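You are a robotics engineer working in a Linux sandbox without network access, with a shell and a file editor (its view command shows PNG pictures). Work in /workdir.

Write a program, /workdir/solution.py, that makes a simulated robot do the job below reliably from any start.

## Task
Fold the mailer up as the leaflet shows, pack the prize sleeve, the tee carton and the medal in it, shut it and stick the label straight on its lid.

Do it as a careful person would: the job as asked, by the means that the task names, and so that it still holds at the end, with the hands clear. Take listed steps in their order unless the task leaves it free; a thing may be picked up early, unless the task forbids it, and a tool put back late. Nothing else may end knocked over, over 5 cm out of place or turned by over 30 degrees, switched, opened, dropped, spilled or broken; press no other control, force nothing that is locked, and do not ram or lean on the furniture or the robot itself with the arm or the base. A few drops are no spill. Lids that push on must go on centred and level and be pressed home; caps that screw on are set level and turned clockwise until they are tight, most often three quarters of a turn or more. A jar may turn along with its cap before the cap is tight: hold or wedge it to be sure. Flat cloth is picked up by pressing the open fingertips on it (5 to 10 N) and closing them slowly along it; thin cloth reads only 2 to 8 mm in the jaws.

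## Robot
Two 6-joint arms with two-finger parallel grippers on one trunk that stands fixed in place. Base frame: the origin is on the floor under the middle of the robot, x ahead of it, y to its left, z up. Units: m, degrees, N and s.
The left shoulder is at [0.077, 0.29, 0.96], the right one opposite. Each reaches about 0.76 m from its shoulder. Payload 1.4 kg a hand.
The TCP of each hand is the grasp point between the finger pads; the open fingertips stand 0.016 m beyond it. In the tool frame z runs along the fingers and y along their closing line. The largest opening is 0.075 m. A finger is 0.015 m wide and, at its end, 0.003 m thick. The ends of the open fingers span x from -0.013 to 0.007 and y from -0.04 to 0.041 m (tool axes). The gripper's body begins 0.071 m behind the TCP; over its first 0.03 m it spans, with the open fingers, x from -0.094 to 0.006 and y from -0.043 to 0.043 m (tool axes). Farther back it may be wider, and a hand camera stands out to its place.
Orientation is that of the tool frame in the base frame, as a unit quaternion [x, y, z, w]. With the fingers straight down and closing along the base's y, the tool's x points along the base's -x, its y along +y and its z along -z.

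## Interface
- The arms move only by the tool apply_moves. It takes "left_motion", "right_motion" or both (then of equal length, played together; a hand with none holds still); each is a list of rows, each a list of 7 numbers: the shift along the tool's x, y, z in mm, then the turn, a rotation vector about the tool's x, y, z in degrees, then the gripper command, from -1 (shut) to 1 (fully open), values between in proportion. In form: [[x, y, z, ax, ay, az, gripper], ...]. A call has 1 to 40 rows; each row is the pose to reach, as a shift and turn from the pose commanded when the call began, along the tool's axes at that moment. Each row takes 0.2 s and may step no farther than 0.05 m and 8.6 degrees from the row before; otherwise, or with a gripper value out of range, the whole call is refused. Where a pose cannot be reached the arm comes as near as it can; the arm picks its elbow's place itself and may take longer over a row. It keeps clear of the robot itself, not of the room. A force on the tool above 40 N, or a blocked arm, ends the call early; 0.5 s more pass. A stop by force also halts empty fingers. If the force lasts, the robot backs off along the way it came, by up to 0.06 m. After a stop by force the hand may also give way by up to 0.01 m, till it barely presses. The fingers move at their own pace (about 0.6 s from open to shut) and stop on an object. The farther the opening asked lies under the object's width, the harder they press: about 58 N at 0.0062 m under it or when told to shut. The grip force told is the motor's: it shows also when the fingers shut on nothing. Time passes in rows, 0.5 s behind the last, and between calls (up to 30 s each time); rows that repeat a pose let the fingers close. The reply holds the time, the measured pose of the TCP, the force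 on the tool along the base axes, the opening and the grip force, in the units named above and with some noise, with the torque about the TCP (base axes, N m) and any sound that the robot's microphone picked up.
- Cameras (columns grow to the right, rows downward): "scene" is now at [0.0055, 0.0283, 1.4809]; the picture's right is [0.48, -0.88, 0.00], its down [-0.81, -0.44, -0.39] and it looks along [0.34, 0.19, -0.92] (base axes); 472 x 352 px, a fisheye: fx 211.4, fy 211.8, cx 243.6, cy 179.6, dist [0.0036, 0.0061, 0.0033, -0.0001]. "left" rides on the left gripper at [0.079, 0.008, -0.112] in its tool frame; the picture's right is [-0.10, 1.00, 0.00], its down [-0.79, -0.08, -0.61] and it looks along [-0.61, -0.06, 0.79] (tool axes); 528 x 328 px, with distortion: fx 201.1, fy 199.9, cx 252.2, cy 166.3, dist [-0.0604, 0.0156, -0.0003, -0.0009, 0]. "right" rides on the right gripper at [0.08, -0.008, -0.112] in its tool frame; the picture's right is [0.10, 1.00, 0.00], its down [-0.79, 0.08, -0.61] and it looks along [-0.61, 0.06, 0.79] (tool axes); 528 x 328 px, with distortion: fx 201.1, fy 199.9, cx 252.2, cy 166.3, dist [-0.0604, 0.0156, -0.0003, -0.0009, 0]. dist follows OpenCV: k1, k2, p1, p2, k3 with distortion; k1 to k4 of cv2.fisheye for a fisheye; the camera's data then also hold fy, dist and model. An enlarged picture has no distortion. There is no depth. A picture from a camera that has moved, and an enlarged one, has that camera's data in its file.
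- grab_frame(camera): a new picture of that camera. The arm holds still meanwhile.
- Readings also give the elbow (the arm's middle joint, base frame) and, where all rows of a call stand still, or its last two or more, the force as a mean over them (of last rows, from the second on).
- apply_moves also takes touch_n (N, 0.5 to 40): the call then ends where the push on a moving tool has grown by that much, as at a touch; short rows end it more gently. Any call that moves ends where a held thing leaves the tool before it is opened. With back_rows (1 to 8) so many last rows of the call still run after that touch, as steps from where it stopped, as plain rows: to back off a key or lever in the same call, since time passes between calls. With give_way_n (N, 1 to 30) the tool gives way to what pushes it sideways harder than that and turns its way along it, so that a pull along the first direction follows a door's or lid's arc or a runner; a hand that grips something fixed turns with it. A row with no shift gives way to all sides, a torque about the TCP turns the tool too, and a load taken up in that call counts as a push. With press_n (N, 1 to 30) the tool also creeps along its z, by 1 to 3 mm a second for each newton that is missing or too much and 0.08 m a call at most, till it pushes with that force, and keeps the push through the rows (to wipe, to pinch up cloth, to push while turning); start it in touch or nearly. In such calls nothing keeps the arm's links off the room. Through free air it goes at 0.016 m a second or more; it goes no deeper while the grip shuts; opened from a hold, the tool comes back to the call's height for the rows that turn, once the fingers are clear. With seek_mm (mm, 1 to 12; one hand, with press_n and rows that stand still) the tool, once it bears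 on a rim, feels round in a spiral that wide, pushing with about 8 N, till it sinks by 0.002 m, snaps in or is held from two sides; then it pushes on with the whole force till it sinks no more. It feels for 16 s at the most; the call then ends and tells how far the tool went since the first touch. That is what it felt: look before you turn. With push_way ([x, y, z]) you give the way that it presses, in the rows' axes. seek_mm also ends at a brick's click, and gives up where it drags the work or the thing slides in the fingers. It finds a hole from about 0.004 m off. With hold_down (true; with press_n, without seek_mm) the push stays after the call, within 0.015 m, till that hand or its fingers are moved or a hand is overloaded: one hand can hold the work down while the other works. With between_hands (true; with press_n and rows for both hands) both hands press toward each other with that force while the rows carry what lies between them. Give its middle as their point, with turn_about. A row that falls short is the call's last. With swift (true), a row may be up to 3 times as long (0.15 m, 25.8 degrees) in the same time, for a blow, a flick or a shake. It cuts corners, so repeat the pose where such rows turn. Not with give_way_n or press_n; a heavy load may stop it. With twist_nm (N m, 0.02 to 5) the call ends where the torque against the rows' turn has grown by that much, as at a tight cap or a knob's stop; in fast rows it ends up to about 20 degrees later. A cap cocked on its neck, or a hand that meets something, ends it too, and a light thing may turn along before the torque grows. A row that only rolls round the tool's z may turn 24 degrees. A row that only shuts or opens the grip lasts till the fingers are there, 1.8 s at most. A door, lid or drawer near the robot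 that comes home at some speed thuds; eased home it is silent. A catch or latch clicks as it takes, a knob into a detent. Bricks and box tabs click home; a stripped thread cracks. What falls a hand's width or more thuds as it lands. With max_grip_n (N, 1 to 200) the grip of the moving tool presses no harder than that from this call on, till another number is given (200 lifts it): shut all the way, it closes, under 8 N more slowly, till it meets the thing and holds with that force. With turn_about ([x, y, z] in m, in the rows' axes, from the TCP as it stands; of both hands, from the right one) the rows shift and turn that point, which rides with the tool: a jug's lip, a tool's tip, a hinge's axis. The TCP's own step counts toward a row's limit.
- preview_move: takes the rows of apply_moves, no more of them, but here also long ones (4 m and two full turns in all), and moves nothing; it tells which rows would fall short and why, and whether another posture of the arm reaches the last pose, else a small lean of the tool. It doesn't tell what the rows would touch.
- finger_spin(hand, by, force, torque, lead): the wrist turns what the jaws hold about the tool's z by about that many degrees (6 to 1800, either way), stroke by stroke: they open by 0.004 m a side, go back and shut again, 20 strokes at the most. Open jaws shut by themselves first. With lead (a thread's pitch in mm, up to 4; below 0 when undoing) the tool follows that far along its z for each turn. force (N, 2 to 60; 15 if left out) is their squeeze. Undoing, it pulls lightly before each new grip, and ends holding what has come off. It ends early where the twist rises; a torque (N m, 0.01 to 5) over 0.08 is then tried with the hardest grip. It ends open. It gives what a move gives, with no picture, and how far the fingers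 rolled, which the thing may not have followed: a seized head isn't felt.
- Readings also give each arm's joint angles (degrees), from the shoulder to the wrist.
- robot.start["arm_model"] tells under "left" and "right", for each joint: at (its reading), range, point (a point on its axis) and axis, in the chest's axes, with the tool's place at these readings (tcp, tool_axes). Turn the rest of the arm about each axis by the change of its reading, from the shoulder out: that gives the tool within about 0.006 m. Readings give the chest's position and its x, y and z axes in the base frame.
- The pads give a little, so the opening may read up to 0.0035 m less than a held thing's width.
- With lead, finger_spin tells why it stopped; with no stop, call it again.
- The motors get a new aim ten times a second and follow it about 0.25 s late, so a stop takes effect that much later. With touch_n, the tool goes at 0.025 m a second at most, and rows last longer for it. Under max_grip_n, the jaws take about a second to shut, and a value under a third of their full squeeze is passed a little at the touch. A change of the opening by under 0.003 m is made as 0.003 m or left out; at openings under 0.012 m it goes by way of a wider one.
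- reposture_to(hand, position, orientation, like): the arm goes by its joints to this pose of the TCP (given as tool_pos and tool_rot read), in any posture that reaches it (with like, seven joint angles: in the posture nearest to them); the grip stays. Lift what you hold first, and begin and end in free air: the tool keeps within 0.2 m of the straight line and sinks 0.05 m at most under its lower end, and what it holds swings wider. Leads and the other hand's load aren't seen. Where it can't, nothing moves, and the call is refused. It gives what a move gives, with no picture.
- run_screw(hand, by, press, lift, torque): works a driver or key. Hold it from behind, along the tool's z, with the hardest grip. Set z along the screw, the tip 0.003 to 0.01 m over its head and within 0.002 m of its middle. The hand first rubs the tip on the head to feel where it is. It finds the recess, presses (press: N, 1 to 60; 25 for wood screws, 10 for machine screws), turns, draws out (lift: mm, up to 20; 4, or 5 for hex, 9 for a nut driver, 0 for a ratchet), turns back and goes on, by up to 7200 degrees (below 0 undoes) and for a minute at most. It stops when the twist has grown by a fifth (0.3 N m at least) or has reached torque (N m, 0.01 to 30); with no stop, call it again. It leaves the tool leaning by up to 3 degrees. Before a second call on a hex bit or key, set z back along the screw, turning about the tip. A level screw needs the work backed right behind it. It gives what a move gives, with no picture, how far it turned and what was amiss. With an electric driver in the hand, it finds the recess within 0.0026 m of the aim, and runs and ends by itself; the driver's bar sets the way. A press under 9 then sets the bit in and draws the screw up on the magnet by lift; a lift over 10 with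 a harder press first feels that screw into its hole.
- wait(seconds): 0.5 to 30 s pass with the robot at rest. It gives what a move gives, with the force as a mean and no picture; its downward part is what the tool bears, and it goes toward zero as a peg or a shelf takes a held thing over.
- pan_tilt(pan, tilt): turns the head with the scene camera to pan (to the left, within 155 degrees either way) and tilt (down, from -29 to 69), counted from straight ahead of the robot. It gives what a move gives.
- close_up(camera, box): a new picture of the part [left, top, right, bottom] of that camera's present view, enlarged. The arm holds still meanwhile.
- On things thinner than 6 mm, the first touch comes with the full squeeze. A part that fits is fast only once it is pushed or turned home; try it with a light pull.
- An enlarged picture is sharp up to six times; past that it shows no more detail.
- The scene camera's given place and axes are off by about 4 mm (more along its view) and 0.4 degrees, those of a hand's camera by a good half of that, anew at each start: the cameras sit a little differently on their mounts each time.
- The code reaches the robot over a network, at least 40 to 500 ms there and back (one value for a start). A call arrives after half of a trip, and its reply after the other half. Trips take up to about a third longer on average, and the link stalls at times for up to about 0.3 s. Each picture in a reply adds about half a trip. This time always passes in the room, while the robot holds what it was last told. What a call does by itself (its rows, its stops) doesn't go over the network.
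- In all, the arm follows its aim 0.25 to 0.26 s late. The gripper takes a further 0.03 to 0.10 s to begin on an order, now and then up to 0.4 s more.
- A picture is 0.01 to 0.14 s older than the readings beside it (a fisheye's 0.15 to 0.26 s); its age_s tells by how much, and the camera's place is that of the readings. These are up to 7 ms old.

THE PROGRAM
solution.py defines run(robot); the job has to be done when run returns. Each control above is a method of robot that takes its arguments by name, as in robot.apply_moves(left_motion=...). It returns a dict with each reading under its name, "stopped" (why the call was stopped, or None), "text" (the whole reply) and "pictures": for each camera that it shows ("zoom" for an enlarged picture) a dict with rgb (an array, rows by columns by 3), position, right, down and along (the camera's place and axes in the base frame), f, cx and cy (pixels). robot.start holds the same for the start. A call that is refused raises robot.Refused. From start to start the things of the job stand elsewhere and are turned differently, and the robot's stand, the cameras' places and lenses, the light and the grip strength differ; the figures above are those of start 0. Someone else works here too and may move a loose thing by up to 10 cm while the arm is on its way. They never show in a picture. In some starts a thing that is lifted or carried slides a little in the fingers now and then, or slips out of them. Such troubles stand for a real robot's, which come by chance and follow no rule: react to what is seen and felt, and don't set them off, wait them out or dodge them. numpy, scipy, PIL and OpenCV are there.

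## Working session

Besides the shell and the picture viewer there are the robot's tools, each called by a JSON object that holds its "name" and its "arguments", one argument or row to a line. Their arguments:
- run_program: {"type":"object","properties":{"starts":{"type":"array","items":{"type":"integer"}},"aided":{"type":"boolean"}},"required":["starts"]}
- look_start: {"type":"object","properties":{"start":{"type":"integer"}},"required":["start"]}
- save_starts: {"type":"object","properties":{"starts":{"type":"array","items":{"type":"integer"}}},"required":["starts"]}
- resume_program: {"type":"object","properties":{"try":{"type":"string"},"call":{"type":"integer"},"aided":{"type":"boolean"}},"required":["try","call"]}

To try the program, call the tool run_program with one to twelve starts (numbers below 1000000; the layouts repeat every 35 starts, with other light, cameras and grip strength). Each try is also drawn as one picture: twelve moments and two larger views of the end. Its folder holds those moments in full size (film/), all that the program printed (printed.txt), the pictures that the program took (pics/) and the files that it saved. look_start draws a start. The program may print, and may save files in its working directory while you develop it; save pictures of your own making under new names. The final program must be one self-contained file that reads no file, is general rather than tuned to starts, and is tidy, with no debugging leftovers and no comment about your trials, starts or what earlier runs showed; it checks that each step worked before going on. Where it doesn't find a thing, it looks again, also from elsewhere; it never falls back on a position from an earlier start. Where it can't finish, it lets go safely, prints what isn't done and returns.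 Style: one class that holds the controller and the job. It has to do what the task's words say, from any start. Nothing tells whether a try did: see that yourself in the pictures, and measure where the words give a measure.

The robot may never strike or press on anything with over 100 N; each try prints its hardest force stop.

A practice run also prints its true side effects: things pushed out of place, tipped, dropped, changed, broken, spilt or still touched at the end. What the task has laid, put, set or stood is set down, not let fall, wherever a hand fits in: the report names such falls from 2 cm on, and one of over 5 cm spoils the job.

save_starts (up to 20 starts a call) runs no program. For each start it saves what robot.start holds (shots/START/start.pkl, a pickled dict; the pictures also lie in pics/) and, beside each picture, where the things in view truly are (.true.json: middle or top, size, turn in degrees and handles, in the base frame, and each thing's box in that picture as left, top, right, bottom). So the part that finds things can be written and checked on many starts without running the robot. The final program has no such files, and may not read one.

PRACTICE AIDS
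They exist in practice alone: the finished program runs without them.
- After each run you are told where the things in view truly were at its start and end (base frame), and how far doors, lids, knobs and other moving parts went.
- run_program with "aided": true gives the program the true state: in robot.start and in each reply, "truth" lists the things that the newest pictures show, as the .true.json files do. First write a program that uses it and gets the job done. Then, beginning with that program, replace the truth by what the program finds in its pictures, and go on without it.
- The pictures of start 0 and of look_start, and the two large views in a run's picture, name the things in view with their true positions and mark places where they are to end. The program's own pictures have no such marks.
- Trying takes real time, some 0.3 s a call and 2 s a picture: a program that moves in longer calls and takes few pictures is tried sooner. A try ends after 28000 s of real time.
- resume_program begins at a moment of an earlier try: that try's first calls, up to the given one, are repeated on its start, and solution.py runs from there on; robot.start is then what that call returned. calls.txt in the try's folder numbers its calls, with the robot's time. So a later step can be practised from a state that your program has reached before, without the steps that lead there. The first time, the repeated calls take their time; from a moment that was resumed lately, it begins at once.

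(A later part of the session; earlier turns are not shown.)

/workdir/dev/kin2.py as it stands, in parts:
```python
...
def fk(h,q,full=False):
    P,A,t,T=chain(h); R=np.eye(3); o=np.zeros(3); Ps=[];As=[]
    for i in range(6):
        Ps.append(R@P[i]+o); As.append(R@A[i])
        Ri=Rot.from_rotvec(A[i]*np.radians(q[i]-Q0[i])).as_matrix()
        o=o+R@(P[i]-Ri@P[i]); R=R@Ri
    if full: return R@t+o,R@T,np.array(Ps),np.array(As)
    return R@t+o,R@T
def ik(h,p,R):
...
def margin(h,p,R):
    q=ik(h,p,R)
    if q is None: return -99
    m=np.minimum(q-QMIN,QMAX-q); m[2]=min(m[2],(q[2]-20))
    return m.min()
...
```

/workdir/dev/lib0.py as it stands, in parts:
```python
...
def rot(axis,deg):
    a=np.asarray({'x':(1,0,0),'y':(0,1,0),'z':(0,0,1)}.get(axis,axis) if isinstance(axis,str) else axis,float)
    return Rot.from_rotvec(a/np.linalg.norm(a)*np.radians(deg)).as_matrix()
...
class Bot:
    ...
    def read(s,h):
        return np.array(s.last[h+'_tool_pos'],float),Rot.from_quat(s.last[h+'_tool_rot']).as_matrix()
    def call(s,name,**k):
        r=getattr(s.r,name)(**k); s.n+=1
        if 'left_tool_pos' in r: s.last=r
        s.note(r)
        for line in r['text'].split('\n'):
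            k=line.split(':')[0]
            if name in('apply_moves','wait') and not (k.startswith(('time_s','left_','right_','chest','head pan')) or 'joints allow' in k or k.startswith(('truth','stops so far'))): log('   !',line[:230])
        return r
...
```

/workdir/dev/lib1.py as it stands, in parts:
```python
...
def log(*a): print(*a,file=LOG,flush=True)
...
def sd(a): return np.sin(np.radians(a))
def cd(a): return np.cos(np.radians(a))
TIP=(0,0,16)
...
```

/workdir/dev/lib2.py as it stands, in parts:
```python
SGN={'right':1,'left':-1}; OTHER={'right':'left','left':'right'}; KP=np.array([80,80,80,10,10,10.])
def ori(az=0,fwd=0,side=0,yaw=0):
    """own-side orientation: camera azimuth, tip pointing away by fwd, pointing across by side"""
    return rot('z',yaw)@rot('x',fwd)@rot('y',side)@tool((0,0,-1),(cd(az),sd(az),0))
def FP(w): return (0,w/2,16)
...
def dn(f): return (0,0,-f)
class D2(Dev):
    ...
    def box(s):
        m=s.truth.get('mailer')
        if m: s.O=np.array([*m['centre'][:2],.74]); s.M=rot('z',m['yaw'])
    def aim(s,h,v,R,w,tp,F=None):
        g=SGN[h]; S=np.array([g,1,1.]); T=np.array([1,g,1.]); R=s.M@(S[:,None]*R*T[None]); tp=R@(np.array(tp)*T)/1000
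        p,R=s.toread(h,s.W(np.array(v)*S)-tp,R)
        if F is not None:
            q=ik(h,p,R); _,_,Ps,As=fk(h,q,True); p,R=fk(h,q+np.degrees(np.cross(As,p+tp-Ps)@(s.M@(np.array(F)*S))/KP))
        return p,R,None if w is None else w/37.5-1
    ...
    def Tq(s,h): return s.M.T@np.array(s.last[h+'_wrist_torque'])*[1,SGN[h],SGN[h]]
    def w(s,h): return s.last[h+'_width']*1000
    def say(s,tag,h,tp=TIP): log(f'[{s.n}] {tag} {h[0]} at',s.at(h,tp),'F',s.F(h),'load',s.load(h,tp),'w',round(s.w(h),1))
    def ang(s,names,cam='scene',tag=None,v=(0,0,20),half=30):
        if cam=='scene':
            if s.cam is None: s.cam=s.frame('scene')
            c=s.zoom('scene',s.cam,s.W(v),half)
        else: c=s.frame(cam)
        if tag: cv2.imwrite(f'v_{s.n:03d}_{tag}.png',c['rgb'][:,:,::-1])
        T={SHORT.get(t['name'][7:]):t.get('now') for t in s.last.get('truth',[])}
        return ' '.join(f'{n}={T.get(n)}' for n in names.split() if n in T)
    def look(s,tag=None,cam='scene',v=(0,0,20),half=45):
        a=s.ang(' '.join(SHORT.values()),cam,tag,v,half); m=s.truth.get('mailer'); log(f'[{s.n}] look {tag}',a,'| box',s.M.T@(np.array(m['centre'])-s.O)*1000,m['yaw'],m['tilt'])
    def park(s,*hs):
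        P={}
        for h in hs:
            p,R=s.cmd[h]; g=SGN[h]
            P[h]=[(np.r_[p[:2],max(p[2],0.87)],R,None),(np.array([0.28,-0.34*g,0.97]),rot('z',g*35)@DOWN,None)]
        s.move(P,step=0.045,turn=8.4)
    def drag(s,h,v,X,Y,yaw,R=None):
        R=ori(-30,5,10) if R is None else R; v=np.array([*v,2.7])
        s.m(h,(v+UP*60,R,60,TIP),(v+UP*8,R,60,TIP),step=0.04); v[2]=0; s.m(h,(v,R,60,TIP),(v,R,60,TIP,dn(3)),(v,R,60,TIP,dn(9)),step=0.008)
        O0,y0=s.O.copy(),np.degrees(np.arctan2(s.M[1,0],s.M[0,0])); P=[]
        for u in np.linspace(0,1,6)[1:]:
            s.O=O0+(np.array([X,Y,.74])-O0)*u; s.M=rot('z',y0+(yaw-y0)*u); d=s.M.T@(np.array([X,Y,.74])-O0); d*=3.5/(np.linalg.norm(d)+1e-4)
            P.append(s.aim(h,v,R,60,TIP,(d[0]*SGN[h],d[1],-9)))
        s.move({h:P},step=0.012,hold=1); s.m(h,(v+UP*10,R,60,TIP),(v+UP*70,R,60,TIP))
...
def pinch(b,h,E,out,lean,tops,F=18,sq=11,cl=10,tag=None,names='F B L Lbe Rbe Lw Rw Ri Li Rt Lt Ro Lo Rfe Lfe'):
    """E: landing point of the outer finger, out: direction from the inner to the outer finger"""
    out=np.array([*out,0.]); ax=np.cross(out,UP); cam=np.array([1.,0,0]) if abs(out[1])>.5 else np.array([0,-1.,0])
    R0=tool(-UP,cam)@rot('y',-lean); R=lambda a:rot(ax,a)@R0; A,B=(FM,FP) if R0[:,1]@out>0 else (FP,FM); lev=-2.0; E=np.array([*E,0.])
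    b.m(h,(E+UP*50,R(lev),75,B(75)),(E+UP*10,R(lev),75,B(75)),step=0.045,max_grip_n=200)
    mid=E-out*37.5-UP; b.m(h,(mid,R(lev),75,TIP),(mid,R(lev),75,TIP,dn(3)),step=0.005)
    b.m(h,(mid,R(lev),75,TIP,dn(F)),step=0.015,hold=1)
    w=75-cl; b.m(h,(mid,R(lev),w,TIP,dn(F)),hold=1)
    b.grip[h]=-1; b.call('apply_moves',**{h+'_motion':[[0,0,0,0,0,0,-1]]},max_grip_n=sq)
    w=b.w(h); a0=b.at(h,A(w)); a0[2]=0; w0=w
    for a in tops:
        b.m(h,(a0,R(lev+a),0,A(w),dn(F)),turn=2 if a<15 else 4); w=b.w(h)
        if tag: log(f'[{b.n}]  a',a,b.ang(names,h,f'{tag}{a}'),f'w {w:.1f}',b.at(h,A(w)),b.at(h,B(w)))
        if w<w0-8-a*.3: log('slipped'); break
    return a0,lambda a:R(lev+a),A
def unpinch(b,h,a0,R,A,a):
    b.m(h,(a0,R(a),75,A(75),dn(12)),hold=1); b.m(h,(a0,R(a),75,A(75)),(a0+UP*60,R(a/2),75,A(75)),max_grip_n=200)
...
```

```bash
cd /workdir; cat > dev/ks.py <<'EOF'
import os,sys; os.chdir('/tmp')
for f in('lib0','kin2','cal12','lib1','lib2'): exec(open(f'/workdir/dev/{f}.py').read())
def feas(h,X,Y,yaw,v,R,tp):
    g=SGN[h]; S=np.array([g,1,1.]); T=np.array([1,g,1.]); M=rot('z',yaw); R=M@(S[:,None]*R*T[None]); p=np.array([X,Y,.74])+M@(np.array(v)*S)/1000-R@(np.array(tp)*T)/1000
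    q=ik(h,p,R)
    if q is None: return -99
    m=min(margin(h,p,R),162-q[2]); _,_,Ps,_=fk(h,q,True); u=np.linspace(0,1,6)[:,None]
    S=np.vstack([Ps[2]+(Ps[3]-Ps[2])*u,Ps[3]+(Ps[4]-Ps[3])*u,Ps[4]+R[:,2]*0.09*u])
    bd=np.linalg.norm(np.maximum(np.stack([S[:,0],abs(S[:,1])-.08,S[:,2]-.82],-1),0),axis=-1).min()
    return min(m,(bd-0.205)*400)
EOF
cat > dev/q2.py <<'EOF'
exec(open('/workdir/dev/ks.py').read())
# front wall grip-rotate: theta range for right hand
for lean in (0,20,35):
  print('lean',lean)
  for X in (0.36,0.40,0.44):
    for Y in (0.0,0.08):
      line=f'X {X} Y {Y}: '
      for yaw in (-90,-105,-120,-135,-150):
        ok=[th for th in range(20,171,5) if feas('right',X,Y,yaw,(30,-49-37*cd(th),1.4+37*sd(th)),ori(0,90-th,lean),TIP)>3]
        line+=f' {yaw}:{min(ok) if ok else 0}-{max(ok) if ok else 0}'
      print(line)
EOF
python3 dev/q2.py
```

```text
lean 0
X 0.36 Y 0.0:  -90:60-115 -105:55-125 -120:50-135 -135:45-155 -150:65-170
X 0.36 Y 0.08:  -90:60-105 -105:55-110 -120:45-125 -135:75-150 -150:85-170
X 0.4 Y 0.0:  -90:50-110 -105:45-115 -120:35-125 -135:45-140 -150:70-165
X 0.4 Y 0.08:  -90:50-100 -105:40-100 -120:50-105 -135:90-125 -150:100-170
X 0.44 Y 0.0:  -90:35-105 -105:30-105 -120:20-110 -135:50-125 -150:75-155
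X 0.44 Y 0.08:  -90:35-90 -105:25-90 -120:0-0 -135:0-0 -150:125-145
lean 20
X 0.36 Y 0.0:  -90:60-130 -105:60-140 -120:60-160 -135:55-170 -150:40-170
X 0.36 Y 0.08:  -90:60-125 -105:60-140 -120:55-160 -135:40-170 -150:60-170
X 0.4 Y 0.0:  -90:50-125 -105:50-135 -120:50-150 -135:40-170 -150:40-170
X 0.4 Y 0.08:  -90:50-115 -105:50-130 -120:45-150 -135:40-170 -150:65-170
X 0.44 Y 0.0:  -90:40-115 -105:40-125 -120:35-140 -135:20-165 -150:40-170
X 0.44 Y 0.08:  -90:40-110 -105:40-115 -120:30-135 -135:40-170 -150:70-170
lean 35
X 0.36 Y 0.0:  -90:55-140 -105:60-155 -120:65-170 -135:65-170 -150:55-165
X 0.36 Y 0.08:  -90:60-140 -105:60-160 -120:65-170 -135:60-170 -150:45-165
X 0.4 Y 0.0:  -90:50-130 -105:55-150 -120:55-170 -135:50-170 -150:30-170
X 0.4 Y 0.08:  -90:50-130 -105:50-150 -120:55-170 -135:45-170 -150:45-170
X 0.44 Y 0.0:  -90:40-125 -105:45-140 -120:40-160 -135:35-170 -150:20-170
X 0.44 Y 0.08:  -90:40-120 -105:40-135 -120:40-170 -135:25-170 -150:45-170
```

```bash
cd /workdir; python3 - <<'EOF'
s=open('dev/lib2.py').read()
s=s.replace("turn=2 if a<15 else 4); w=b.w(h)","turn=2 if a<15 else 3); w=b.w(h)")
open('dev/lib2.py','w').write(s)
EOF
cat > dev/e24.py <<'EOF'
def run(robot):
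    b=D2(robot); L,h='left','right'; b.dz={'left':0,'right':-3}
    b.call('pan_tilt',pan=0,tilt=60); b.park(L,h)
    b.drag(L,(30,30),0.455,0.05,-112); b.look('drag',L); b.box(); b.park(L)
    for tops in((3,10,18,26),(4,15,25,35,42)):
        a0,Rp,A=pinch(b,h,(45,-112),(0,-1),30,tops,F=16,sq=10,tag='p',names='F')
        unpinch(b,h,a0,Rp,A,tops[-1]); b.look(None,h); b.box()
    R=lambda th,ln=25:ori(0,90-th,ln); B=FP(40); x=40
    arc=lambda a,r:(x,-49-r*cd(a),1.4+r*sd(a))
    b.m(h,((x,-125,60),R(45),40,B),((x,-115,12),R(42),40,B)); b.m(h,((x,-110,4),R(42),40,B),((x,-92,4),R(42),40,B),step=0.007,hold=1); b.say('under',h,B); log(b.ang('F',h,'under'))
    b.m(h,(arc(42,40),R(42),0,TIP),step=0.008,hold=2); b.say('grip',h); b.look('grip',h)
    def rotate(a0,a1,r,f=5,ln=25):
        b.m(h,*[(arc(a,r),R(a,ln),0,TIP,dn(f)) for a in np.linspace(a0,a1,int(abs(a1-a0)/6)+2)[1:]],hold=2)
        b.say(f'rot{a1}',h); log('   Tq',b.Tq(h)*100,b.ang('F B',h,f'r{a1}'))
    rotate(42,70,40); rotate(70,95,40); rotate(95,60,40)
    b.m(h,(arc(60,40),R(60),24,TIP),hold=1); b.look('rest',h); b.box()
    b.m(h,(arc(60,25),R(60),24,TIP),(arc(60,25),R(60),0,TIP),hold=2)
    rotate(60,95,25); rotate(95,120,25,ln=30); rotate(120,140,25,ln=33); b.call('wait',seconds=20); log(b.ang('F',h),b.Tq(h)*100); rotate(140,80,25)
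    b.m(h,(arc(80,25),R(80),30,TIP),hold=1); b.look('rest',h); b.call('wait',seconds=20); b.look('rest',h)
    b.m(h,(arc(80,90),R(80),30,TIP)); b.look('end')
EOF
dev/mk e24; python3 dev/dry.py 12 0.45 0.05 -110
```

```text
call 43 right body 0.208
call 44 right body 0.209
calls 73 time 87
```

{"name": "run_program", "arguments": {
  "starts": [12],
  "aided": true
}}

```text
start 12: the program crashed; ended at 83 s after 56 calls; force stops 0; side effects: none; picture: runs/036_start12/film.png
truly, at the start (base frame, m): mailer middle [0.384, 0.056, 0.741], turned -91.0 degrees; prize sleeve middle [0.609, 0.286, 0.761], turned -170.0 degrees; mailer inside top [0.388, 0.056, 0.743], turned -91.0 degrees; tee carton middle [0.455, 0.383, 0.749], turned 111.0 degrees; medal middle [0.355, -0.209, 0.749], turned -172.0 degrees; label middle [0.602, -0.17, 0.804], turned -97.0 degrees; mailer right front ear middle [0.307, -0.044, 0.741], turned to -0.0 degrees (shut 90.0, open 0.0); mailer right outer wall middle [0.383, -0.056, 0.741], turned to -0.0 degrees (shut 90.0, open 0.0); mailer right wall top middle [0.383, -0.088, 0.741], turned to -0.0 degrees (shut 90.0, open 0.0); mailer front wall middle [0.307, 0.057, 0.741], turned to 0.0 degrees (shut 90.0, open 0.0); mailer right inner wall middle [0.382, -0.119, 0.741], turned to -0.0 degrees (shut 90.0, open 0.0); mailer right back ear middle [0.459, -0.046, 0.741], turned to 0.0 degrees (shut 90.0, open 0.0); mailer left front ear middle [0.309, 0.158, 0.741], turned to -0.0 degrees (shut 90.0, open 0.0); mailer back wall middle [0.462, 0.055, 0.741], turned to -0.0 degrees (shut 90.0, open 0.0); mailer left outer wall middle [0.385, 0.168, 0.741], turned to -0.0 degrees (shut 90.0, open 0.0);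 mailer right lid wing middle [0.537, -0.038, 0.741], turned to 0.0 degrees (shut 90.0, open 0.0)
truly, at the end (base frame, m): mailer middle [0.464, 0.042, 0.742], turned -101.0 degrees; prize sleeve middle [0.609, 0.286, 0.761], turned -170.0 degrees; mailer inside top [0.468, 0.041, 0.743], turned -101.0 degrees; tee carton middle [0.455, 0.383, 0.749], turned 111.0 degrees; medal middle [0.355, -0.209, 0.749], turned -172.0 degrees; mailer right outer wall middle [0.444, -0.068, 0.742], turned to 0.0 degrees (shut 90.0, open 0.0); mailer right front ear middle [0.371, -0.044, 0.745], turned to 0.0 degrees (shut 90.0, open 0.0); mailer front wall middle [0.389, 0.056, 0.745], turned to 7.5 degrees (shut 90.0, open 0.0); mailer right wall top middle [0.438, -0.1, 0.742], turned to -0.0 degrees (shut 90.0, open 0.0); mailer right back ear middle [0.521, -0.071, 0.742], turned to 0.0 degrees (shut 90.0, open 0.0); mailer back wall middle [0.541, 0.028, 0.742], turned to -0.2 degrees (shut 90.0, open 0.0); mailer right inner wall middle [0.432, -0.13, 0.742], turned to -0.0 degrees (shut 90.0, open 0.0); mailer left front ear middle [0.408, 0.155, 0.745], turned to 0.0 degrees (shut 90.0, open 0.0); mailer left outer wall middle [0.485, 0.152, 0.742], turned to 0.0 degrees (shut 90.0, open 0.0); mailer right lid wing middle [0.598, -0.077, 0.742], turned to 0.0 degrees (shut 90.0, open 0.0); mailer left back ear middle [0.558, 0.127, 0.742], turned to 0.1 degrees (shut 90.0, open 0.0)
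truly, parts that move: mailer right front ear turns from 90 (shut) to 0 (open) degrees: -0 at the start, -0 to -0 on the way, 0 at the end; mailer right outer wall turns from 90 (shut) to 0 (open) degrees: -0 at the start, -0 to 0.1 on the way, 0 at the end; mailer right wall top turns from 90 (shut) to 0 (open) degrees: -0 at the start, -0 to -0 on the way, -0 at the end; mailer front wall turns from 90 (shut) to 0 (open) degrees: 0 at the start, 0 to 20.7 on the way, 7.5 at the end; mailer right inner wall turns from 90 (shut) to 0 (open) degrees: -0 at the start, -0 to -0 on the way, -0 at the end; mailer right back ear turns from 90 (shut) to 0 (open) degrees: 0 at the start, 0 to 0 on the way, 0 at the end; mailer left front ear turns from 90 (shut) to 0 (open) degrees: -0 at the start, -0 to -0 on the way, 0 at the end; mailer back wall turns from 90 (shut) to 0 (open) degrees: -0 at the start, -0.2 to 0.2 on the way, -0.2 at the end
Traceback (most recent call last):
  File "solution.py", line 327, in run
    rotate(60,95,25); rotate(95,120,25,ln=30); rotate(120,140,25,ln=33); b.call('wait',seconds=20); log(b.ang('F',h),b.Tq(h)*100); rotate(140,80,25)
                                               ~~~~~~^^^^^^^^^^^^^^^^^^
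  File "solution.py", line 322, in rotate
    b.m(h,*[(arc(a,r),R(a,ln),0,TIP,dn(f)) for a in np.linspace(a0,a1,int(abs(a1-a0)/6)+2)[1:]],hold=2)
    ~~~^^^^^^^^^^^^^^^^^^^^^^^^^^^^^^^^^^^^^^^^^^^^^^^^^^^^^^^^^^^^^^^^^^^^^^^^^^^^^^^^^^^^^^^^^^^^^^^^
  File "solution.py", line 245, in m
    def m(s,h,*l,**k): return s.m2({h:l},**k)
                              ~~~~^^^^^^^^^^^
  File "solution.py", line 247, in m2
    k.setdefault('turn',8.4); return s.move({h:[s.aim(h,*x) for x in l] for h,l in paths.items()},**k)
                                                ~~~~~^^^^^^
  File "solution.py", line 241, in aim
    p,R=s.toread(h,s.W(np.array(v)*S)-tp,R)
        ~~~~~~~~^^^^^^^^^^^^^^^^^^^^^^^^^^^
  File "solution.py", line 159, in toread
    if q is None: raise Exception(f'no ik {h} {p}')
                  ^^^^^^^^^^^^^^^^^^^^^^^^^^^^^^^^^
Exception: no ik right [ 0.4 -0.   0.8]
```

```bash
cd /workdir; dev/lg 4 400
```

```text
[7] look drag | box [  2.1 -13.2   2. ] -104.0 0
[14]  a 3 F=2.1 w 66.0 [ 48.4 -42.4   0.6] [  48.3 -108.4    1.1]
[16]  a 10 F=9.9 w 60.4 [ 48.7 -45.7   1. ] [  48.6 -105.6    9. ]
[18]  a 18 F=18.6 w 60.0 [ 48.6 -44.4   1.5] [  48.5 -102.3   17.2]
[20]  a 26 F=4.7 w 44.7 [ 49.4 -48.4   1.6] [ 49.  -89.4  19.5]
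slipped
[24] look None F=5.3 | box [2.9 0.7 2. ] -104.0 0
[30]  a 4 F=8.8 w 62.8 [ 47.9 -46.1   0.9] [  48.1 -108.9    2.5]
[32]  a 15 F=20.7 w 60.1 [ 48.1 -46.3   1.6] [  48.1 -105.1   13.9]
[34]  a 25 F=9.3 w 44.7 [ 48.3 -49.4   1.7] [ 48.3 -90.8  18.5]
slipped
[38] look None F=9.1 | box [1.  0.2 2. ] -104.0 0
[40] under r at [ 41.9 -94.    4.2] F [-0.  -0.3  1.1] load [-0.8  1.4 -1.4] w 39.4
F=9.1
[42] grip r at [ 41.5 -80.3  24.5] F [ 0.3  1.2 -0.8] load [-0.   0.3 -0.1] w 0.0
[43] look grip F=9.5 | box [ 0.5 22.8  2. ] -102.0 0
[44] rot70 r at [ 62.  -76.9  14.9] F [ 0.6  0.1 -0.3] load [ 0.5 -0.5  1. ] w 0.0
   Tq [ 1.2 -0.7 -3. ] F=9.5
[46] rot95 r at [ 55.5 -53.2  24.8] F [ 1.7 -0.8  0.6] load [-0.  -0.2 -0. ] w 0.0
   Tq [ 0.2 -1.  -3. ] F=9.5
[48] rot60 r at [ 59.2 -81.9  13. ] F [ 0.   0.4 -0.6] load [-0.3  0.2  0.4] w 0.0
   Tq [ 1.9 -3.6  1. ] F=8.9
[51] look rest F=8.9 | box [ 1.2 24.   2. ] -101.0 0
[53] rot95 r at [ 53.4 -55.7  10.1] F [ 0.8 -1.2 -0.3] load [ 0.1 -0.2  0.1] w 0.0
   Tq [ 4.1 -0.2 -1. ] F=7.5
[55] rot120 r at [ 48.2 -35.7   4.8] F [ 0.9 -1.6 -0.4] load [ 0.2 -0.   0.2] w 0.0
   Tq [ 1.2 -0.8  0. ] F=7.5
```

View /workdir/t.png

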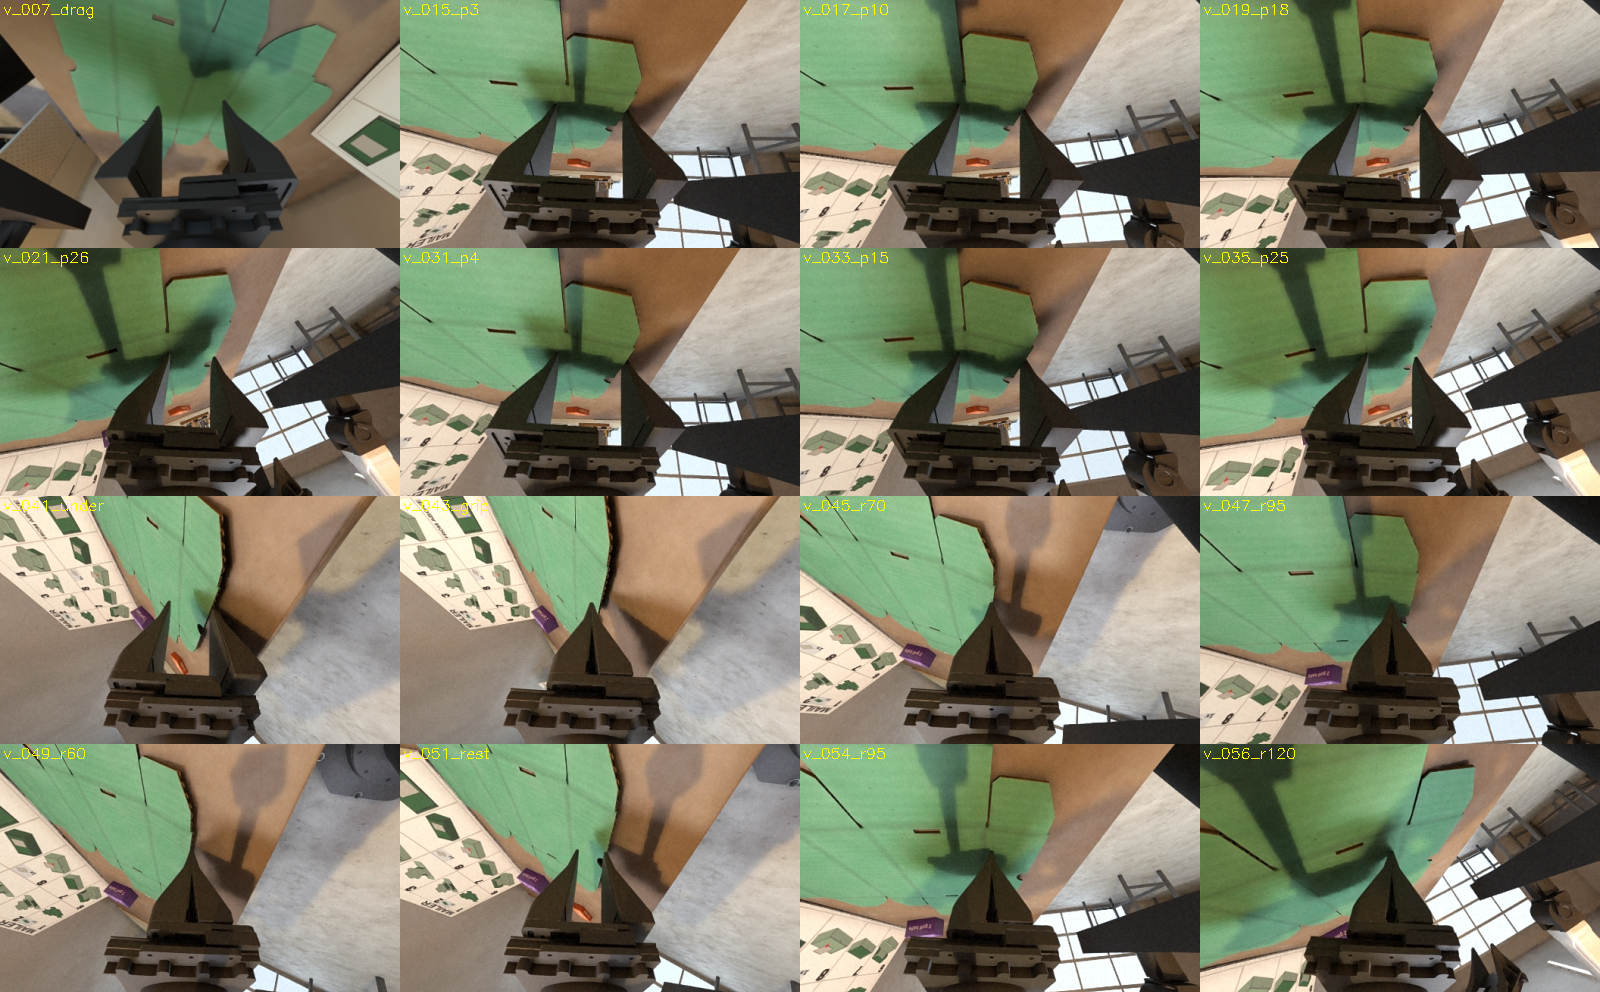

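```bash
cd /workdir; cat > dev/e25.py <<'EOF'
def run(robot):
    b=D2(robot); L,h='left','right'; b.dz={'left':0,'right':-3}
    b.call('pan_tilt',pan=0,tilt=60); b.park(L,h)
    b.drag(L,(30,30),0.46,0.03,-112); b.look(None,L); b.box(); b.drag(L,(30,30),0.46,0.02,-132); b.look('drag',L); b.box(); b.park(L)
    for tops in((3,10,18,22),(4,12,17,21)):
        a0,Rp,A=pinch(b,h,(45,-111),(0,-1),20,tops,F=20,sq=15,cl=8,tag='p',names='F')
        unpinch(b,h,a0,Rp,A,tops[-1]); b.look(None,h); b.box()
    R=lambda th,ln=10:ori(0,90-th,ln); B=FP(40); x=40
    arc=lambda a,r:(x,-49-r*cd(a),1.4+r*sd(a))
    b.m(h,((x,-125,60),R(45),40,B),((x,-118,12),R(25),40,B)); b.m(h,((x,-112,3),R(25),40,B),((x,-90,3),R(25),40,B),step=0.007,hold=1); b.say('under',h,B); log(b.ang('F',h,'under'))
    b.m(h,(arc(25,40),R(25),0,TIP),step=0.008,hold=2); b.say('grip',h); b.look('grip',h)
    if b.w(h)<0.1: return
    def rotate(a0,a1,r,f=5,ln=10):
        b.m(h,*[(arc(a,r),R(a,ln),0,TIP,dn(f)) for a in np.linspace(a0,a1,int(abs(a1-a0)/6)+2)[1:]],hold=2)
        b.say(f'rot{a1}',h); log('   Tq',b.Tq(h)*100,b.ang('F B',h,f'r{a1}'))
    rotate(25,42,40,3); rotate(42,60,40,4); rotate(60,30,40,0)
    b.m(h,(arc(30,40),R(30),12,TIP),hold=1); b.look('rest',h); b.box()
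    b.m(h,(arc(30,26),R(30),12,TIP),(arc(30,26),R(30),0,TIP),hold=2)
    rotate(30,60,26); rotate(60,95,26,7,ln=15); rotate(95,120,26,8,ln=20); rotate(120,145,26,9,ln=25); b.call('wait',seconds=20); log(b.ang('F',h),b.Tq(h)*100); rotate(145,120,26,6,20); rotate(120,85,26,2,15)
    b.m(h,(arc(85,26),R(85,15),30,TIP),hold=1); b.look('rest',h); b.call('wait',seconds=20); b.look('rest',h)
    b.m(h,(arc(85,90),R(85,15),30,TIP)); b.look('end')
EOF
dev/mk e25; python3 dev/dry.py 12 0.455 0.02 -127
```

```text
Traceback (most recent call last):
  File "/workdir/dev/dry.py", line 32, in <module>
    r=R(); G['run'](r); print('calls',r.n,'time',round(r.t))
           ~~~~~~~~^^^
  File "<string>", line 313, in run
  File "<string>", line 287, in drag
  File "<string>", line 245, in m
  File "<string>", line 247, in m2
  File "<string>", line 241, in aim
  File "<string>", line 159, in toread
Exception: no ik left [0.5 0.  0.8]
```

```bash
cd /workdir; sed -i 's/b.drag(L,(30,30),0.46,0.03,-112)/b.drag(L,(40,0),0.46,0.03,-112,ori(-30,10,20))/; s/b.drag(L,(30,30),0.46,0.02,-132)/b.drag(L,(40,0),0.46,0.02,-132,ori(-10,0,20))/' dev/e25.py; dev/mk e25; python3 dev/dry.py 12 0.455 0.02 -127
```

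```text
call 11 left margin 2.9 [ 27.8  67.7  33.1  85.1  69.9 -95.5]
call 13 left margin -99 None
calls 50 time 66
```

```bash
cd /workdir; sed -i 's/b.drag(L,(40,0),0.46,0.02,-132,ori(-10,0,20))/b.drag(L,(40,0),0.46,0.02,-132,ori(-25,0,30))/' dev/e25.py; dev/mk e25; python3 dev/dry.py 12 0.455 0.02 -127
```

```text
call 8 left margin -3.9 [ 24.2  76.1  19.9  91.9  60.  -80. ]Traceback (most recent call last):
  File "/workdir/dev/dry.py", line 32, in <module>
    r=R(); G['run'](r); print('calls',r.n,'time',round(r.t))
           ~~~~~~~~^^^
  File "<string>", line 313, in run
  File "<string>", line 286, in drag
  File "<string>", line 241, in aim
  File "<string>", line 159, in toread
Exception: no ik left [0.5 0.1 0.8]
```

{"name": "run_program", "arguments": {
  "starts": [12],
  "aided": true
}}

```text
start 12: the program crashed; ended at 17 s after 9 calls; force stops 0; side effects: pz box is still touched; picture: runs/037_start12/film.png
truly, at the start (base frame, m): mailer middle [0.384, 0.056, 0.741], turned -91.0 degrees; prize sleeve middle [0.609, 0.286, 0.761], turned -170.0 degrees; mailer inside top [0.388, 0.056, 0.743], turned -91.0 degrees; tee carton middle [0.455, 0.383, 0.749], turned 111.0 degrees; medal middle [0.355, -0.209, 0.749], turned -172.0 degrees; label middle [0.602, -0.17, 0.804], turned -97.0 degrees; mailer right front ear middle [0.307, -0.044, 0.741], turned to -0.0 degrees (shut 90.0, open 0.0); mailer right outer wall middle [0.383, -0.056, 0.741], turned to -0.0 degrees (shut 90.0, open 0.0); mailer right wall top middle [0.383, -0.088, 0.741], turned to -0.0 degrees (shut 90.0, open 0.0); mailer front wall middle [0.307, 0.057, 0.741], turned to 0.0 degrees (shut 90.0, open 0.0); mailer right inner wall middle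 [0.382, -0.119, 0.741], turned to -0.0 degrees (shut 90.0, open 0.0); mailer right back ear middle [0.459, -0.046, 0.741], turned to 0.0 degrees (shut 90.0, open 0.0); mailer left front ear middle [0.309, 0.158, 0.741], turned to -0.0 degrees (shut 90.0, open 0.0); mailer back wall middle [0.462, 0.055, 0.741], turned to -0.0 degrees (shut 90.0, open 0.0); mailer left outer wall middle [0.385, 0.168, 0.741], turned to -0.0 degrees (shut 90.0, open 0.0); mailer right lid wing middle [0.537, -0.038, 0.741], turned to 0.0 degrees (shut 90.0, open 0.0)
truly, at the end (base frame, m): mailer middle [0.444, 0.037, 0.741], turned -104.0 degrees; prize sleeve middle [0.609, 0.286, 0.761], turned -170.0 degrees; mailer inside top [0.448, 0.036, 0.743], turned -104.0 degrees; tee carton middle [0.455, 0.383, 0.749], turned 111.0 degrees; medal middle [0.355, -0.209, 0.749], turned -172.0 degrees; label middle [0.602, -0.17, 0.804], turned -97.0 degrees; mailer left outer wall middle [0.471, 0.146, 0.742], turned to 0.0 degrees (shut 90.0, open 0.0); mailer front wall middle [0.37, 0.056, 0.742], turned to 0.1 degrees (shut 90.0, open 0.0); mailer back wall middle [0.52, 0.019, 0.742], turned to 0.0 degrees (shut 90.0, open 0.0); mailer left front ear middle [0.395, 0.154, 0.742], turned to 0.0 degrees (shut 90.0, open 0.0); mailer left back ear middle [0.543, 0.117, 0.742], turned to 0.0 degrees (shut 90.0, open 0.0); mailer left inner wall middle [0.487, 0.207, 0.742], turned to 0.0 degrees (shut 90.0, open 0.0); mailer right outer wall middle [0.417, -0.071, 0.742], turned to 0.1 degrees (shut 90.0, open 0.0); mailer left lid wing middle [0.616, 0.09, 0.742], turned to 0.0 degrees (shut 90.0, open 0.0); mailer lid middle [0.593, 0.0, 0.742], turned to 0.0 degrees (shut 90.0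, open 0.0); mailer right front ear middle [0.346, -0.042, 0.742], turned to 0.0 degrees (shut 90.0, open 0.0)
truly, parts that move: mailer right front ear turns from 90 (shut) to 0 (open) degrees: -0 at the start, -0 to -0 on the way, 0 at the end; mailer right outer wall turns from 90 (shut) to 0 (open) degrees: -0 at the start, -0 to 0.1 on the way, 0.1 at the end; mailer right wall top turns from 90 (shut) to 0 (open) degrees: -0 at the start, -0 to -0 on the way, -0 at the end; mailer front wall turns from 90 (shut) to 0 (open) degrees: 0 at the start, 0 to 0.1 on the way, 0.1 at the end; mailer right inner wall turns from 90 (shut) to 0 (open) degrees: -0 at the start, -0 to -0 on the way, -0 at the end; mailer right back ear turns from 90 (shut) to 0 (open) degrees: 0 at the start, 0 to 0 on the way, 0 at the end; mailer left front ear turns from 90 (shut) to 0 (open) degrees: -0 at the start, -0 to -0 on the way, 0 at the end; mailer back wall turns from 90 (shut) to 0 (open) degrees: -0 at the start, -0 to -0 on the way, 0 at the end
Traceback (most recent call last):
  File "solution.py", line 313, in run
    b.drag(L,(40,0),0.46,0.03,-112,ori(-30,10,20)); b.look(None,L); b.box(); b.drag(L,(40,0),0.46,0.02,-132,ori(-25,0,30)); b.look('drag',L); b.box(); b.park(L)
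                                                                             ~~~~~~^^^^^^^^^^^^^^^^^^^^^^^^^^^^^^^^^^^^^^^
  File "solution.py", line 286, in drag
    P.append(s.aim(h,v,R,60,TIP,(d[0]*SGN[h],d[1],-9)))
             ~~~~~^^^^^^^^^^^^^^^^^^^^^^^^^^^^^^^^^^^^
  File "solution.py", line 241, in aim
    p,R=s.toread(h,s.W(np.array(v)*S)-tp,R)
        ~~~~~~~~^^^^^^^^^^^^^^^^^^^^^^^^^^^
  File "solution.py", line 159, in toread
    if q is None: raise Exception(f'no ik {h} {p}')
                  ^^^^^^^^^^^^^^^^^^^^^^^^^^^^^^^^^
Exception: no ik left [0.5 0.1 0.8]
```

```bash
cd /workdir; dev/lg 4 400 'v_0[4-9]*.png'
```

```text
[7] look None | box [ -0.5 -17.5   2. ] -104.0 0[ WARN:0@0.009] global loadsave.cpp:275 findDecoder imread_('v_0[4-9]*.png'): can't open/read file: check file path/integrity
Traceback (most recent call last):
  File "/workdir/dev/mont.py", line 6, in <module>
    im=cv2.imread(f); k=size/im.shape[1]; im=cv2.resize(im,None,fx=k,fy=k,interpolation=cv2.INTER_AREA if k<1 else cv2.INTER_CUBIC)
                             ^^^^^^^^
AttributeError: 'NoneType' object has no attribute 'shape'
```

```bash
cd /workdir; python3 - <<'EOF'
s=open('dev/e25.py').read()
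s=s.replace("b.drag(L,(40,0),0.46,0.02,-132,ori(-25,0,30)); b.look('drag',L); b.box(); b.park(L)","b.park(L); b.drag(h,(20,0),0.465,0.02,-132,ori(-30,10,10)); b.look('drag',h); b.box()")
open('dev/e25.py','w').write(s)
EOF
cat dev/e25.py | head -6; dev/mk e25; python3 dev/dry.py 12 0.444 0.037 -104;  python3 dev/dry.py 12 0.455 0.02 -127
```

```text
def run(robot):
    b=D2(robot); L,h='left','right'; b.dz={'left':0,'right':-3}
    b.call('pan_tilt',pan=0,tilt=60); b.park(L,h)
    b.drag(L,(40,0),0.46,0.03,-112,ori(-30,10,20)); b.look(None,L); b.box(); b.park(L); b.drag(h,(20,0),0.465,0.02,-132,ori(-30,10,10)); b.look('drag',h); b.box()
    for tops in((3,10,18,22),(4,12,17,21)):
        a0,Rp,A=pinch(b,h,(45,-111),(0,-1),20,tops,F=20,sq=15,cl=8,tag='p',names='F')
call 46 right body 0.163
call 47 right body 0.165
call 49 right body 0.184
calls 50 time 66
calls 50 time 66
```

{"name": "run_program", "arguments": {
  "starts": [12],
  "aided": true
}}

```text
start 12: the program crashed; ended at 94 s after 65 calls; force stops 0; side effects: pz box is still touched; pz box front is still touched; picture: runs/038_start12/film.png
truly, at the start (base frame, m): mailer middle [0.384, 0.056, 0.741], turned -91.0 degrees; prize sleeve middle [0.609, 0.286, 0.761], turned -170.0 degrees; mailer inside top [0.388, 0.056, 0.743], turned -91.0 degrees; tee carton middle [0.455, 0.383, 0.749], turned 111.0 degrees; medal middle [0.355, -0.209, 0.749], turned -172.0 degrees; label middle [0.602, -0.17, 0.804], turned -97.0 degrees; mailer right front ear middle [0.307, -0.044, 0.741], turned to -0.0 degrees (shut 90.0, open 0.0); mailer right outer wall middle [0.383, -0.056, 0.741], turned to -0.0 degrees (shut 90.0, open 0.0); mailer right wall top middle [0.383, -0.088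, 0.741], turned to -0.0 degrees (shut 90.0, open 0.0); mailer front wall middle [0.307, 0.057, 0.741], turned to 0.0 degrees (shut 90.0, open 0.0); mailer right inner wall middle [0.382, -0.119, 0.741], turned to -0.0 degrees (shut 90.0, open 0.0); mailer right back ear middle [0.459, -0.046, 0.741], turned to 0.0 degrees (shut 90.0, open 0.0); mailer left front ear middle [0.309, 0.158, 0.741], turned to -0.0 degrees (shut 90.0, open 0.0); mailer back wall middle [0.462, 0.055, 0.741], turned to -0.0 degrees (shut 90.0, open 0.0); mailer left outer wall middle [0.385, 0.168, 0.741], turned to -0.0 degrees (shut 90.0, open 0.0); mailer right lid wing middle [0.537, -0.038, 0.741], turned to 0.0 degrees (shut 90.0, open 0.0)
truly, at the end (base frame, m): mailer middle [0.452, 0.032, 0.742], turned -101.0 degrees; prize sleeve middle [0.609, 0.286, 0.761], turned -170.0 degrees; mailer inside top [0.456, 0.032, 0.743], turned -101.0 degrees; tee carton middle [0.455, 0.383, 0.749], turned 111.0 degrees; medal middle [0.355, -0.209, 0.749], turned -172.0 degrees; label middle [0.602, -0.17, 0.804], turned -97.0 degrees; mailer right front ear middle [0.358, -0.052, 0.745], turned to 0.1 degrees (shut 90.0, open 0.0); mailer front wall middle [0.377, 0.048, 0.745], turned to 8.1 degrees (shut 90.0, open 0.0); mailer right outer wall middle [0.43, -0.077, 0.742], turned to 0.5 degrees (shut 90.0, open 0.0); mailer right wall top middle [0.424, -0.109, 0.742], turned to -0.0 degrees (shut 90.0, open 0.0); mailer right back ear middle [0.507, -0.082, 0.742], turned to 0.0 degrees (shut 90.0, open 0.0); mailer back wall middle [0.528, 0.017, 0.742], turned to -0.1 degrees (shut 90.0, open 0.0); mailer right inner wall middle [0.418, -0.139, 0.742], turned to -0.0 degrees (shut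 90.0, open 0.0); mailer left front ear middle [0.398, 0.146, 0.745], turned to 0.0 degrees (shut 90.0, open 0.0); mailer left outer wall middle [0.475, 0.142, 0.742], turned to 0.0 degrees (shut 90.0, open 0.0); mailer left back ear middle [0.547, 0.116, 0.742], turned to 0.1 degrees (shut 90.0, open 0.0)
truly, parts that move: mailer right front ear turns from 90 (shut) to 0 (open) degrees: -0 at the start, -0 to 0.1 on the way, 0.1 at the end; mailer right outer wall turns from 90 (shut) to 0 (open) degrees: -0 at the start, -0 to 0.6 on the way, 0.5 at the end; mailer right wall top turns from 90 (shut) to 0 (open) degrees: -0 at the start, -0 to -0 on the way, -0 at the end; mailer front wall turns from 90 (shut) to 0 (open) degrees: 0 at the start, 0 to 30.1 on the way, 8.1 at the end; mailer right inner wall turns from 90 (shut) to 0 (open) degrees: -0 at the start, -0 to -0 on the way, -0 at the end; mailer right back ear turns from 90 (shut) to 0 (open) degrees: 0 at the start, 0 to 0 on the way, 0 at the end; mailer left front ear turns from 90 (shut) to 0 (open) degrees: -0 at the start, -0 to -0 on the way, 0 at the end; mailer back wall turns from 90 (shut) to 0 (open) degrees: -0 at the start, -0.2 to -0 on the way, -0.1 at the end
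Traceback (most recent call last):
  File "solution.py", line 328, in run
    rotate(30,60,26); rotate(60,95,26,7,ln=15); rotate(95,120,26,8,ln=20); rotate(120,145,26,9,ln=25); b.call('wait',seconds=20); log(b.ang('F',h),b.Tq(h)*100); rotate(145,120,26,6,20); rotate(120,85,26,2,15)
                                                                           ~~~~~~^^^^^^^^^^^^^^^^^^^^
  File "solution.py", line 323, in rotate
    b.m(h,*[(arc(a,r),R(a,ln),0,TIP,dn(f)) for a in np.linspace(a0,a1,int(abs(a1-a0)/6)+2)[1:]],hold=2)
    ~~~^^^^^^^^^^^^^^^^^^^^^^^^^^^^^^^^^^^^^^^^^^^^^^^^^^^^^^^^^^^^^^^^^^^^^^^^^^^^^^^^^^^^^^^^^^^^^^^^
  File "solution.py", line 245, in m
    def m(s,h,*l,**k): return s.m2({h:l},**k)
                              ~~~~^^^^^^^^^^^
  File "solution.py", line 247, in m2
    k.setdefault('turn',8.4); return s.move({h:[s.aim(h,*x) for x in l] for h,l in paths.items()},**k)
                                                ~~~~~^^^^^^
  File "solution.py", line 241, in aim
    p,R=s.toread(h,s.W(np.array(v)*S)-tp,R)
        ~~~~~~~~^^^^^^^^^^^^^^^^^^^^^^^^^^^
  File "solution.py", line 159, in toread
    if q is None: raise Exception(f'no ik {h} {p}')
                  ^^^^^^^^^^^^^^^^^^^^^^^^^^^^^^^^^
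Exception: no ik right [ 0.4 -0.   0.8]
```

```bash
cd /workdir; dev/lg 4 400 'v_0[4-9]*.png'
```

```text
[7] look None | box [ -1.  -18.8   1. ] -104.0 0
[13] look drag | box [ -0.5 -23.3   2. ] -104.0 0
[19]  a 3 F=2.2 w 66.5 [ 48.7 -43.   -0.2] [  48.6 -109.5    0.4]
[21]  a 10 F=9.8 w 65.7 [ 48.4 -42.8   0.2] [  48.3 -108.     7.9]
[23]  a 18 F=19.9 w 65.0 [ 48.  -41.    0.7] [  47.9 -103.9   17.2]
[25]  a 22 F=24.5 w 63.4 [ 47.6 -40.8   0.9] [  47.5 -100.9   21. ]
[29] look None F=6.7 | box [0. 0. 2.] -104.0 0
[35]  a 4 F=10.3 w 66.6 [ 47.4 -43.4  -0.1] [  47.6 -110.     1.9]
[37]  a 12 F=19.7 w 65.4 [ 47.4 -43.    0.4] [  47.7 -107.5   10.8]
[39]  a 17 F=25.8 w 63.8 [ 46.7 -42.6   0.8] [  46.8 -104.5   16.5]
[41]  a 21 F=30.1 w 59.2 [ 46.6 -45.8   0.9] [  46.8 -101.9   19.8]
[45] look None F=10.1 | box [ 0.2 -1.   2. ] -105.0 0
   ! right hand out of reach, approached as far as the arm can: row 10 (row 10: the arm would meet the robot's body; short by 0.015 m and 6.0 degrees)
   ! right hand out of reach, approached as far as the arm can: row 1 (row 1: the arm would meet the robot's body; short by 0.006 m and 1.0 degrees)
[47] under r at [  39.8 -120.1   26.9] F [0.6 0.3 1.4] load [0. 0. 0.] w 40.0
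F=10.1
   ! right hand out of reach, approached as far as the arm can: row 1 (row 1: the arm would meet the robot's body; short by 0.007 m and 1.0 degrees)
[49] grip r at [  41.1 -110.    43.5] F [ 1.2  0.2 -0.3] load [0. 0. 0.] w 31.9
[50] look grip F=10.1 | box [0. 0. 2.] -105.0 0
   ! right hand out of reach, approached as far as the arm can: row 1 (row 1: the arm would meet the robot's body; short by 0.021 m and 1.0 degrees)
[51] rot42 r at [  41.1 -109.8   43.5] F [0.2 0.8 0.3] load [0. 0. 0.] w 0.0
   Tq [-1.  -0.3  0. ] F=10.1
[53] rot60 r at [ 51.1 -79.4  15.6] F [ 0.1 -0.4 -0.4] load [ 0.5 -0.5  0.3] w 0.0
   Tq [ 4.8  1.3 -1. ] F=10.1
[55] rot30 r at [ 37.5 -83.1  23.5] F [-0.2 -0.1  0.1] load [-0.2 -0.8  2.1] w 0.0
   Tq [-3.4  1.2  4. ] F=10.1
[58] look rest F=10.1 | box [0. 0. 2.] -105.0 0
[60] rot60 r at [ 47.7 -72.9   6.7] F [ 0.8 -1.   1.3] load [0.1 0.1 0.5] w 0.0
   Tq [3.1 3.9 2. ] F=7.5
[62] rot95 r at [ 52.6 -53.9   7.4] F [ 1.9 -1.4 -0.7] load [-0.5  0.6 -1.1] w 0.0
   Tq [ 1.   0.3 -2. ] F=8.1
[64] rot120 r at [ 50.2 -38.5   2.6] F [ 2.2 -2.9  1.7] load [-1.1  1.4 -3.1] w 0.0
   Tq [-4.6 -2.3 -3. ] F=8.1
```

```bash
cd /workdir; python3 - <<'EOF'
s=open('dev/lib1.py').read()
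s=s.replace("if q is None: raise Exception(f'no ik {h} {p}')","if q is None: log('NO IK',h,p*1000); return p2,R2")
open('dev/lib1.py','w').write(s)
s=open('dev/lib2.py').read()
s=s.replace("        if F is not None:\n            q=ik","        if F is not None and ik(h,p,R) is not None:\n            q=ik")
open('dev/lib2.py','w').write(s)
EOF
cat > dev/q2.py <<'EOF'
exec(open('/workdir/dev/ks.py').read())
for lean in (0,15,30):
  print('lean',lean)
  for X in (0.44,0.47):
    for Y in (0.0,0.06,0.12):
      line=f'X {X} Y {Y}: '
      for yaw in (-90,-80,-70,-60,-50):
        ok=[th for th in range(20,171,5) if feas('left',X,Y,yaw,(40,-49-30*cd(th),1.4+30*sd(th)),ori(0,90-th,lean),TIP)>3]
        line+=f' {yaw}:{min(ok) if ok else 0}-{max(ok) if ok else 0}'
      print(line)
EOF
python3 dev/q2.py
```

```text
lean 0
X 0.44 Y 0.0:  -90:35-105 -80:30-110 -70:25-110 -60:20-115 -50:35-125
X 0.44 Y 0.06:  -90:35-110 -80:35-115 -70:25-115 -60:20-120 -50:20-130
X 0.44 Y 0.12:  -90:35-115 -80:35-115 -70:25-120 -60:20-125 -50:20-130
X 0.47 Y 0.0:  -90:30-100 -80:20-100 -70:20-105 -60:20-105 -50:35-110
X 0.47 Y 0.06:  -90:30-105 -80:25-110 -70:20-110 -60:20-115 -50:20-120
X 0.47 Y 0.12:  -90:30-110 -80:25-110 -70:20-115 -60:20-120 -50:20-125
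lean 15
X 0.44 Y 0.0:  -90:40-115 -80:40-120 -70:35-130 -60:30-140 -50:20-150
X 0.44 Y 0.06:  -90:40-120 -80:40-125 -70:35-130 -60:30-140 -50:20-150
X 0.44 Y 0.12:  -90:50-120 -80:35-125 -70:35-130 -60:35-135 -50:20-145
X 0.47 Y 0.0:  -90:35-110 -80:30-115 -70:25-120 -60:20-130 -50:20-140
X 0.47 Y 0.06:  -90:30-115 -80:35-120 -70:30-125 -60:20-130 -50:20-140
X 0.47 Y 0.12:  -90:35-115 -80:30-120 -70:30-125 -60:25-130 -50:20-140
lean 30
X 0.44 Y 0.0:  -90:40-125 -80:40-130 -70:40-145 -60:40-155 -50:35-170
X 0.44 Y 0.06:  -90:45-125 -80:40-130 -70:45-140 -60:40-150 -50:35-165
X 0.44 Y 0.12:  -90:55-125 -80:55-130 -70:50-140 -60:40-145 -50:40-160
X 0.47 Y 0.0:  -90:30-115 -80:35-125 -70:35-135 -60:30-150 -50:25-165
X 0.47 Y 0.06:  -90:35-120 -80:35-125 -70:35-135 -60:35-145 -50:25-160
X 0.47 Y 0.12:  -90:50-120 -80:45-125 -70:35-135 -60:35-145 -50:30-155
```

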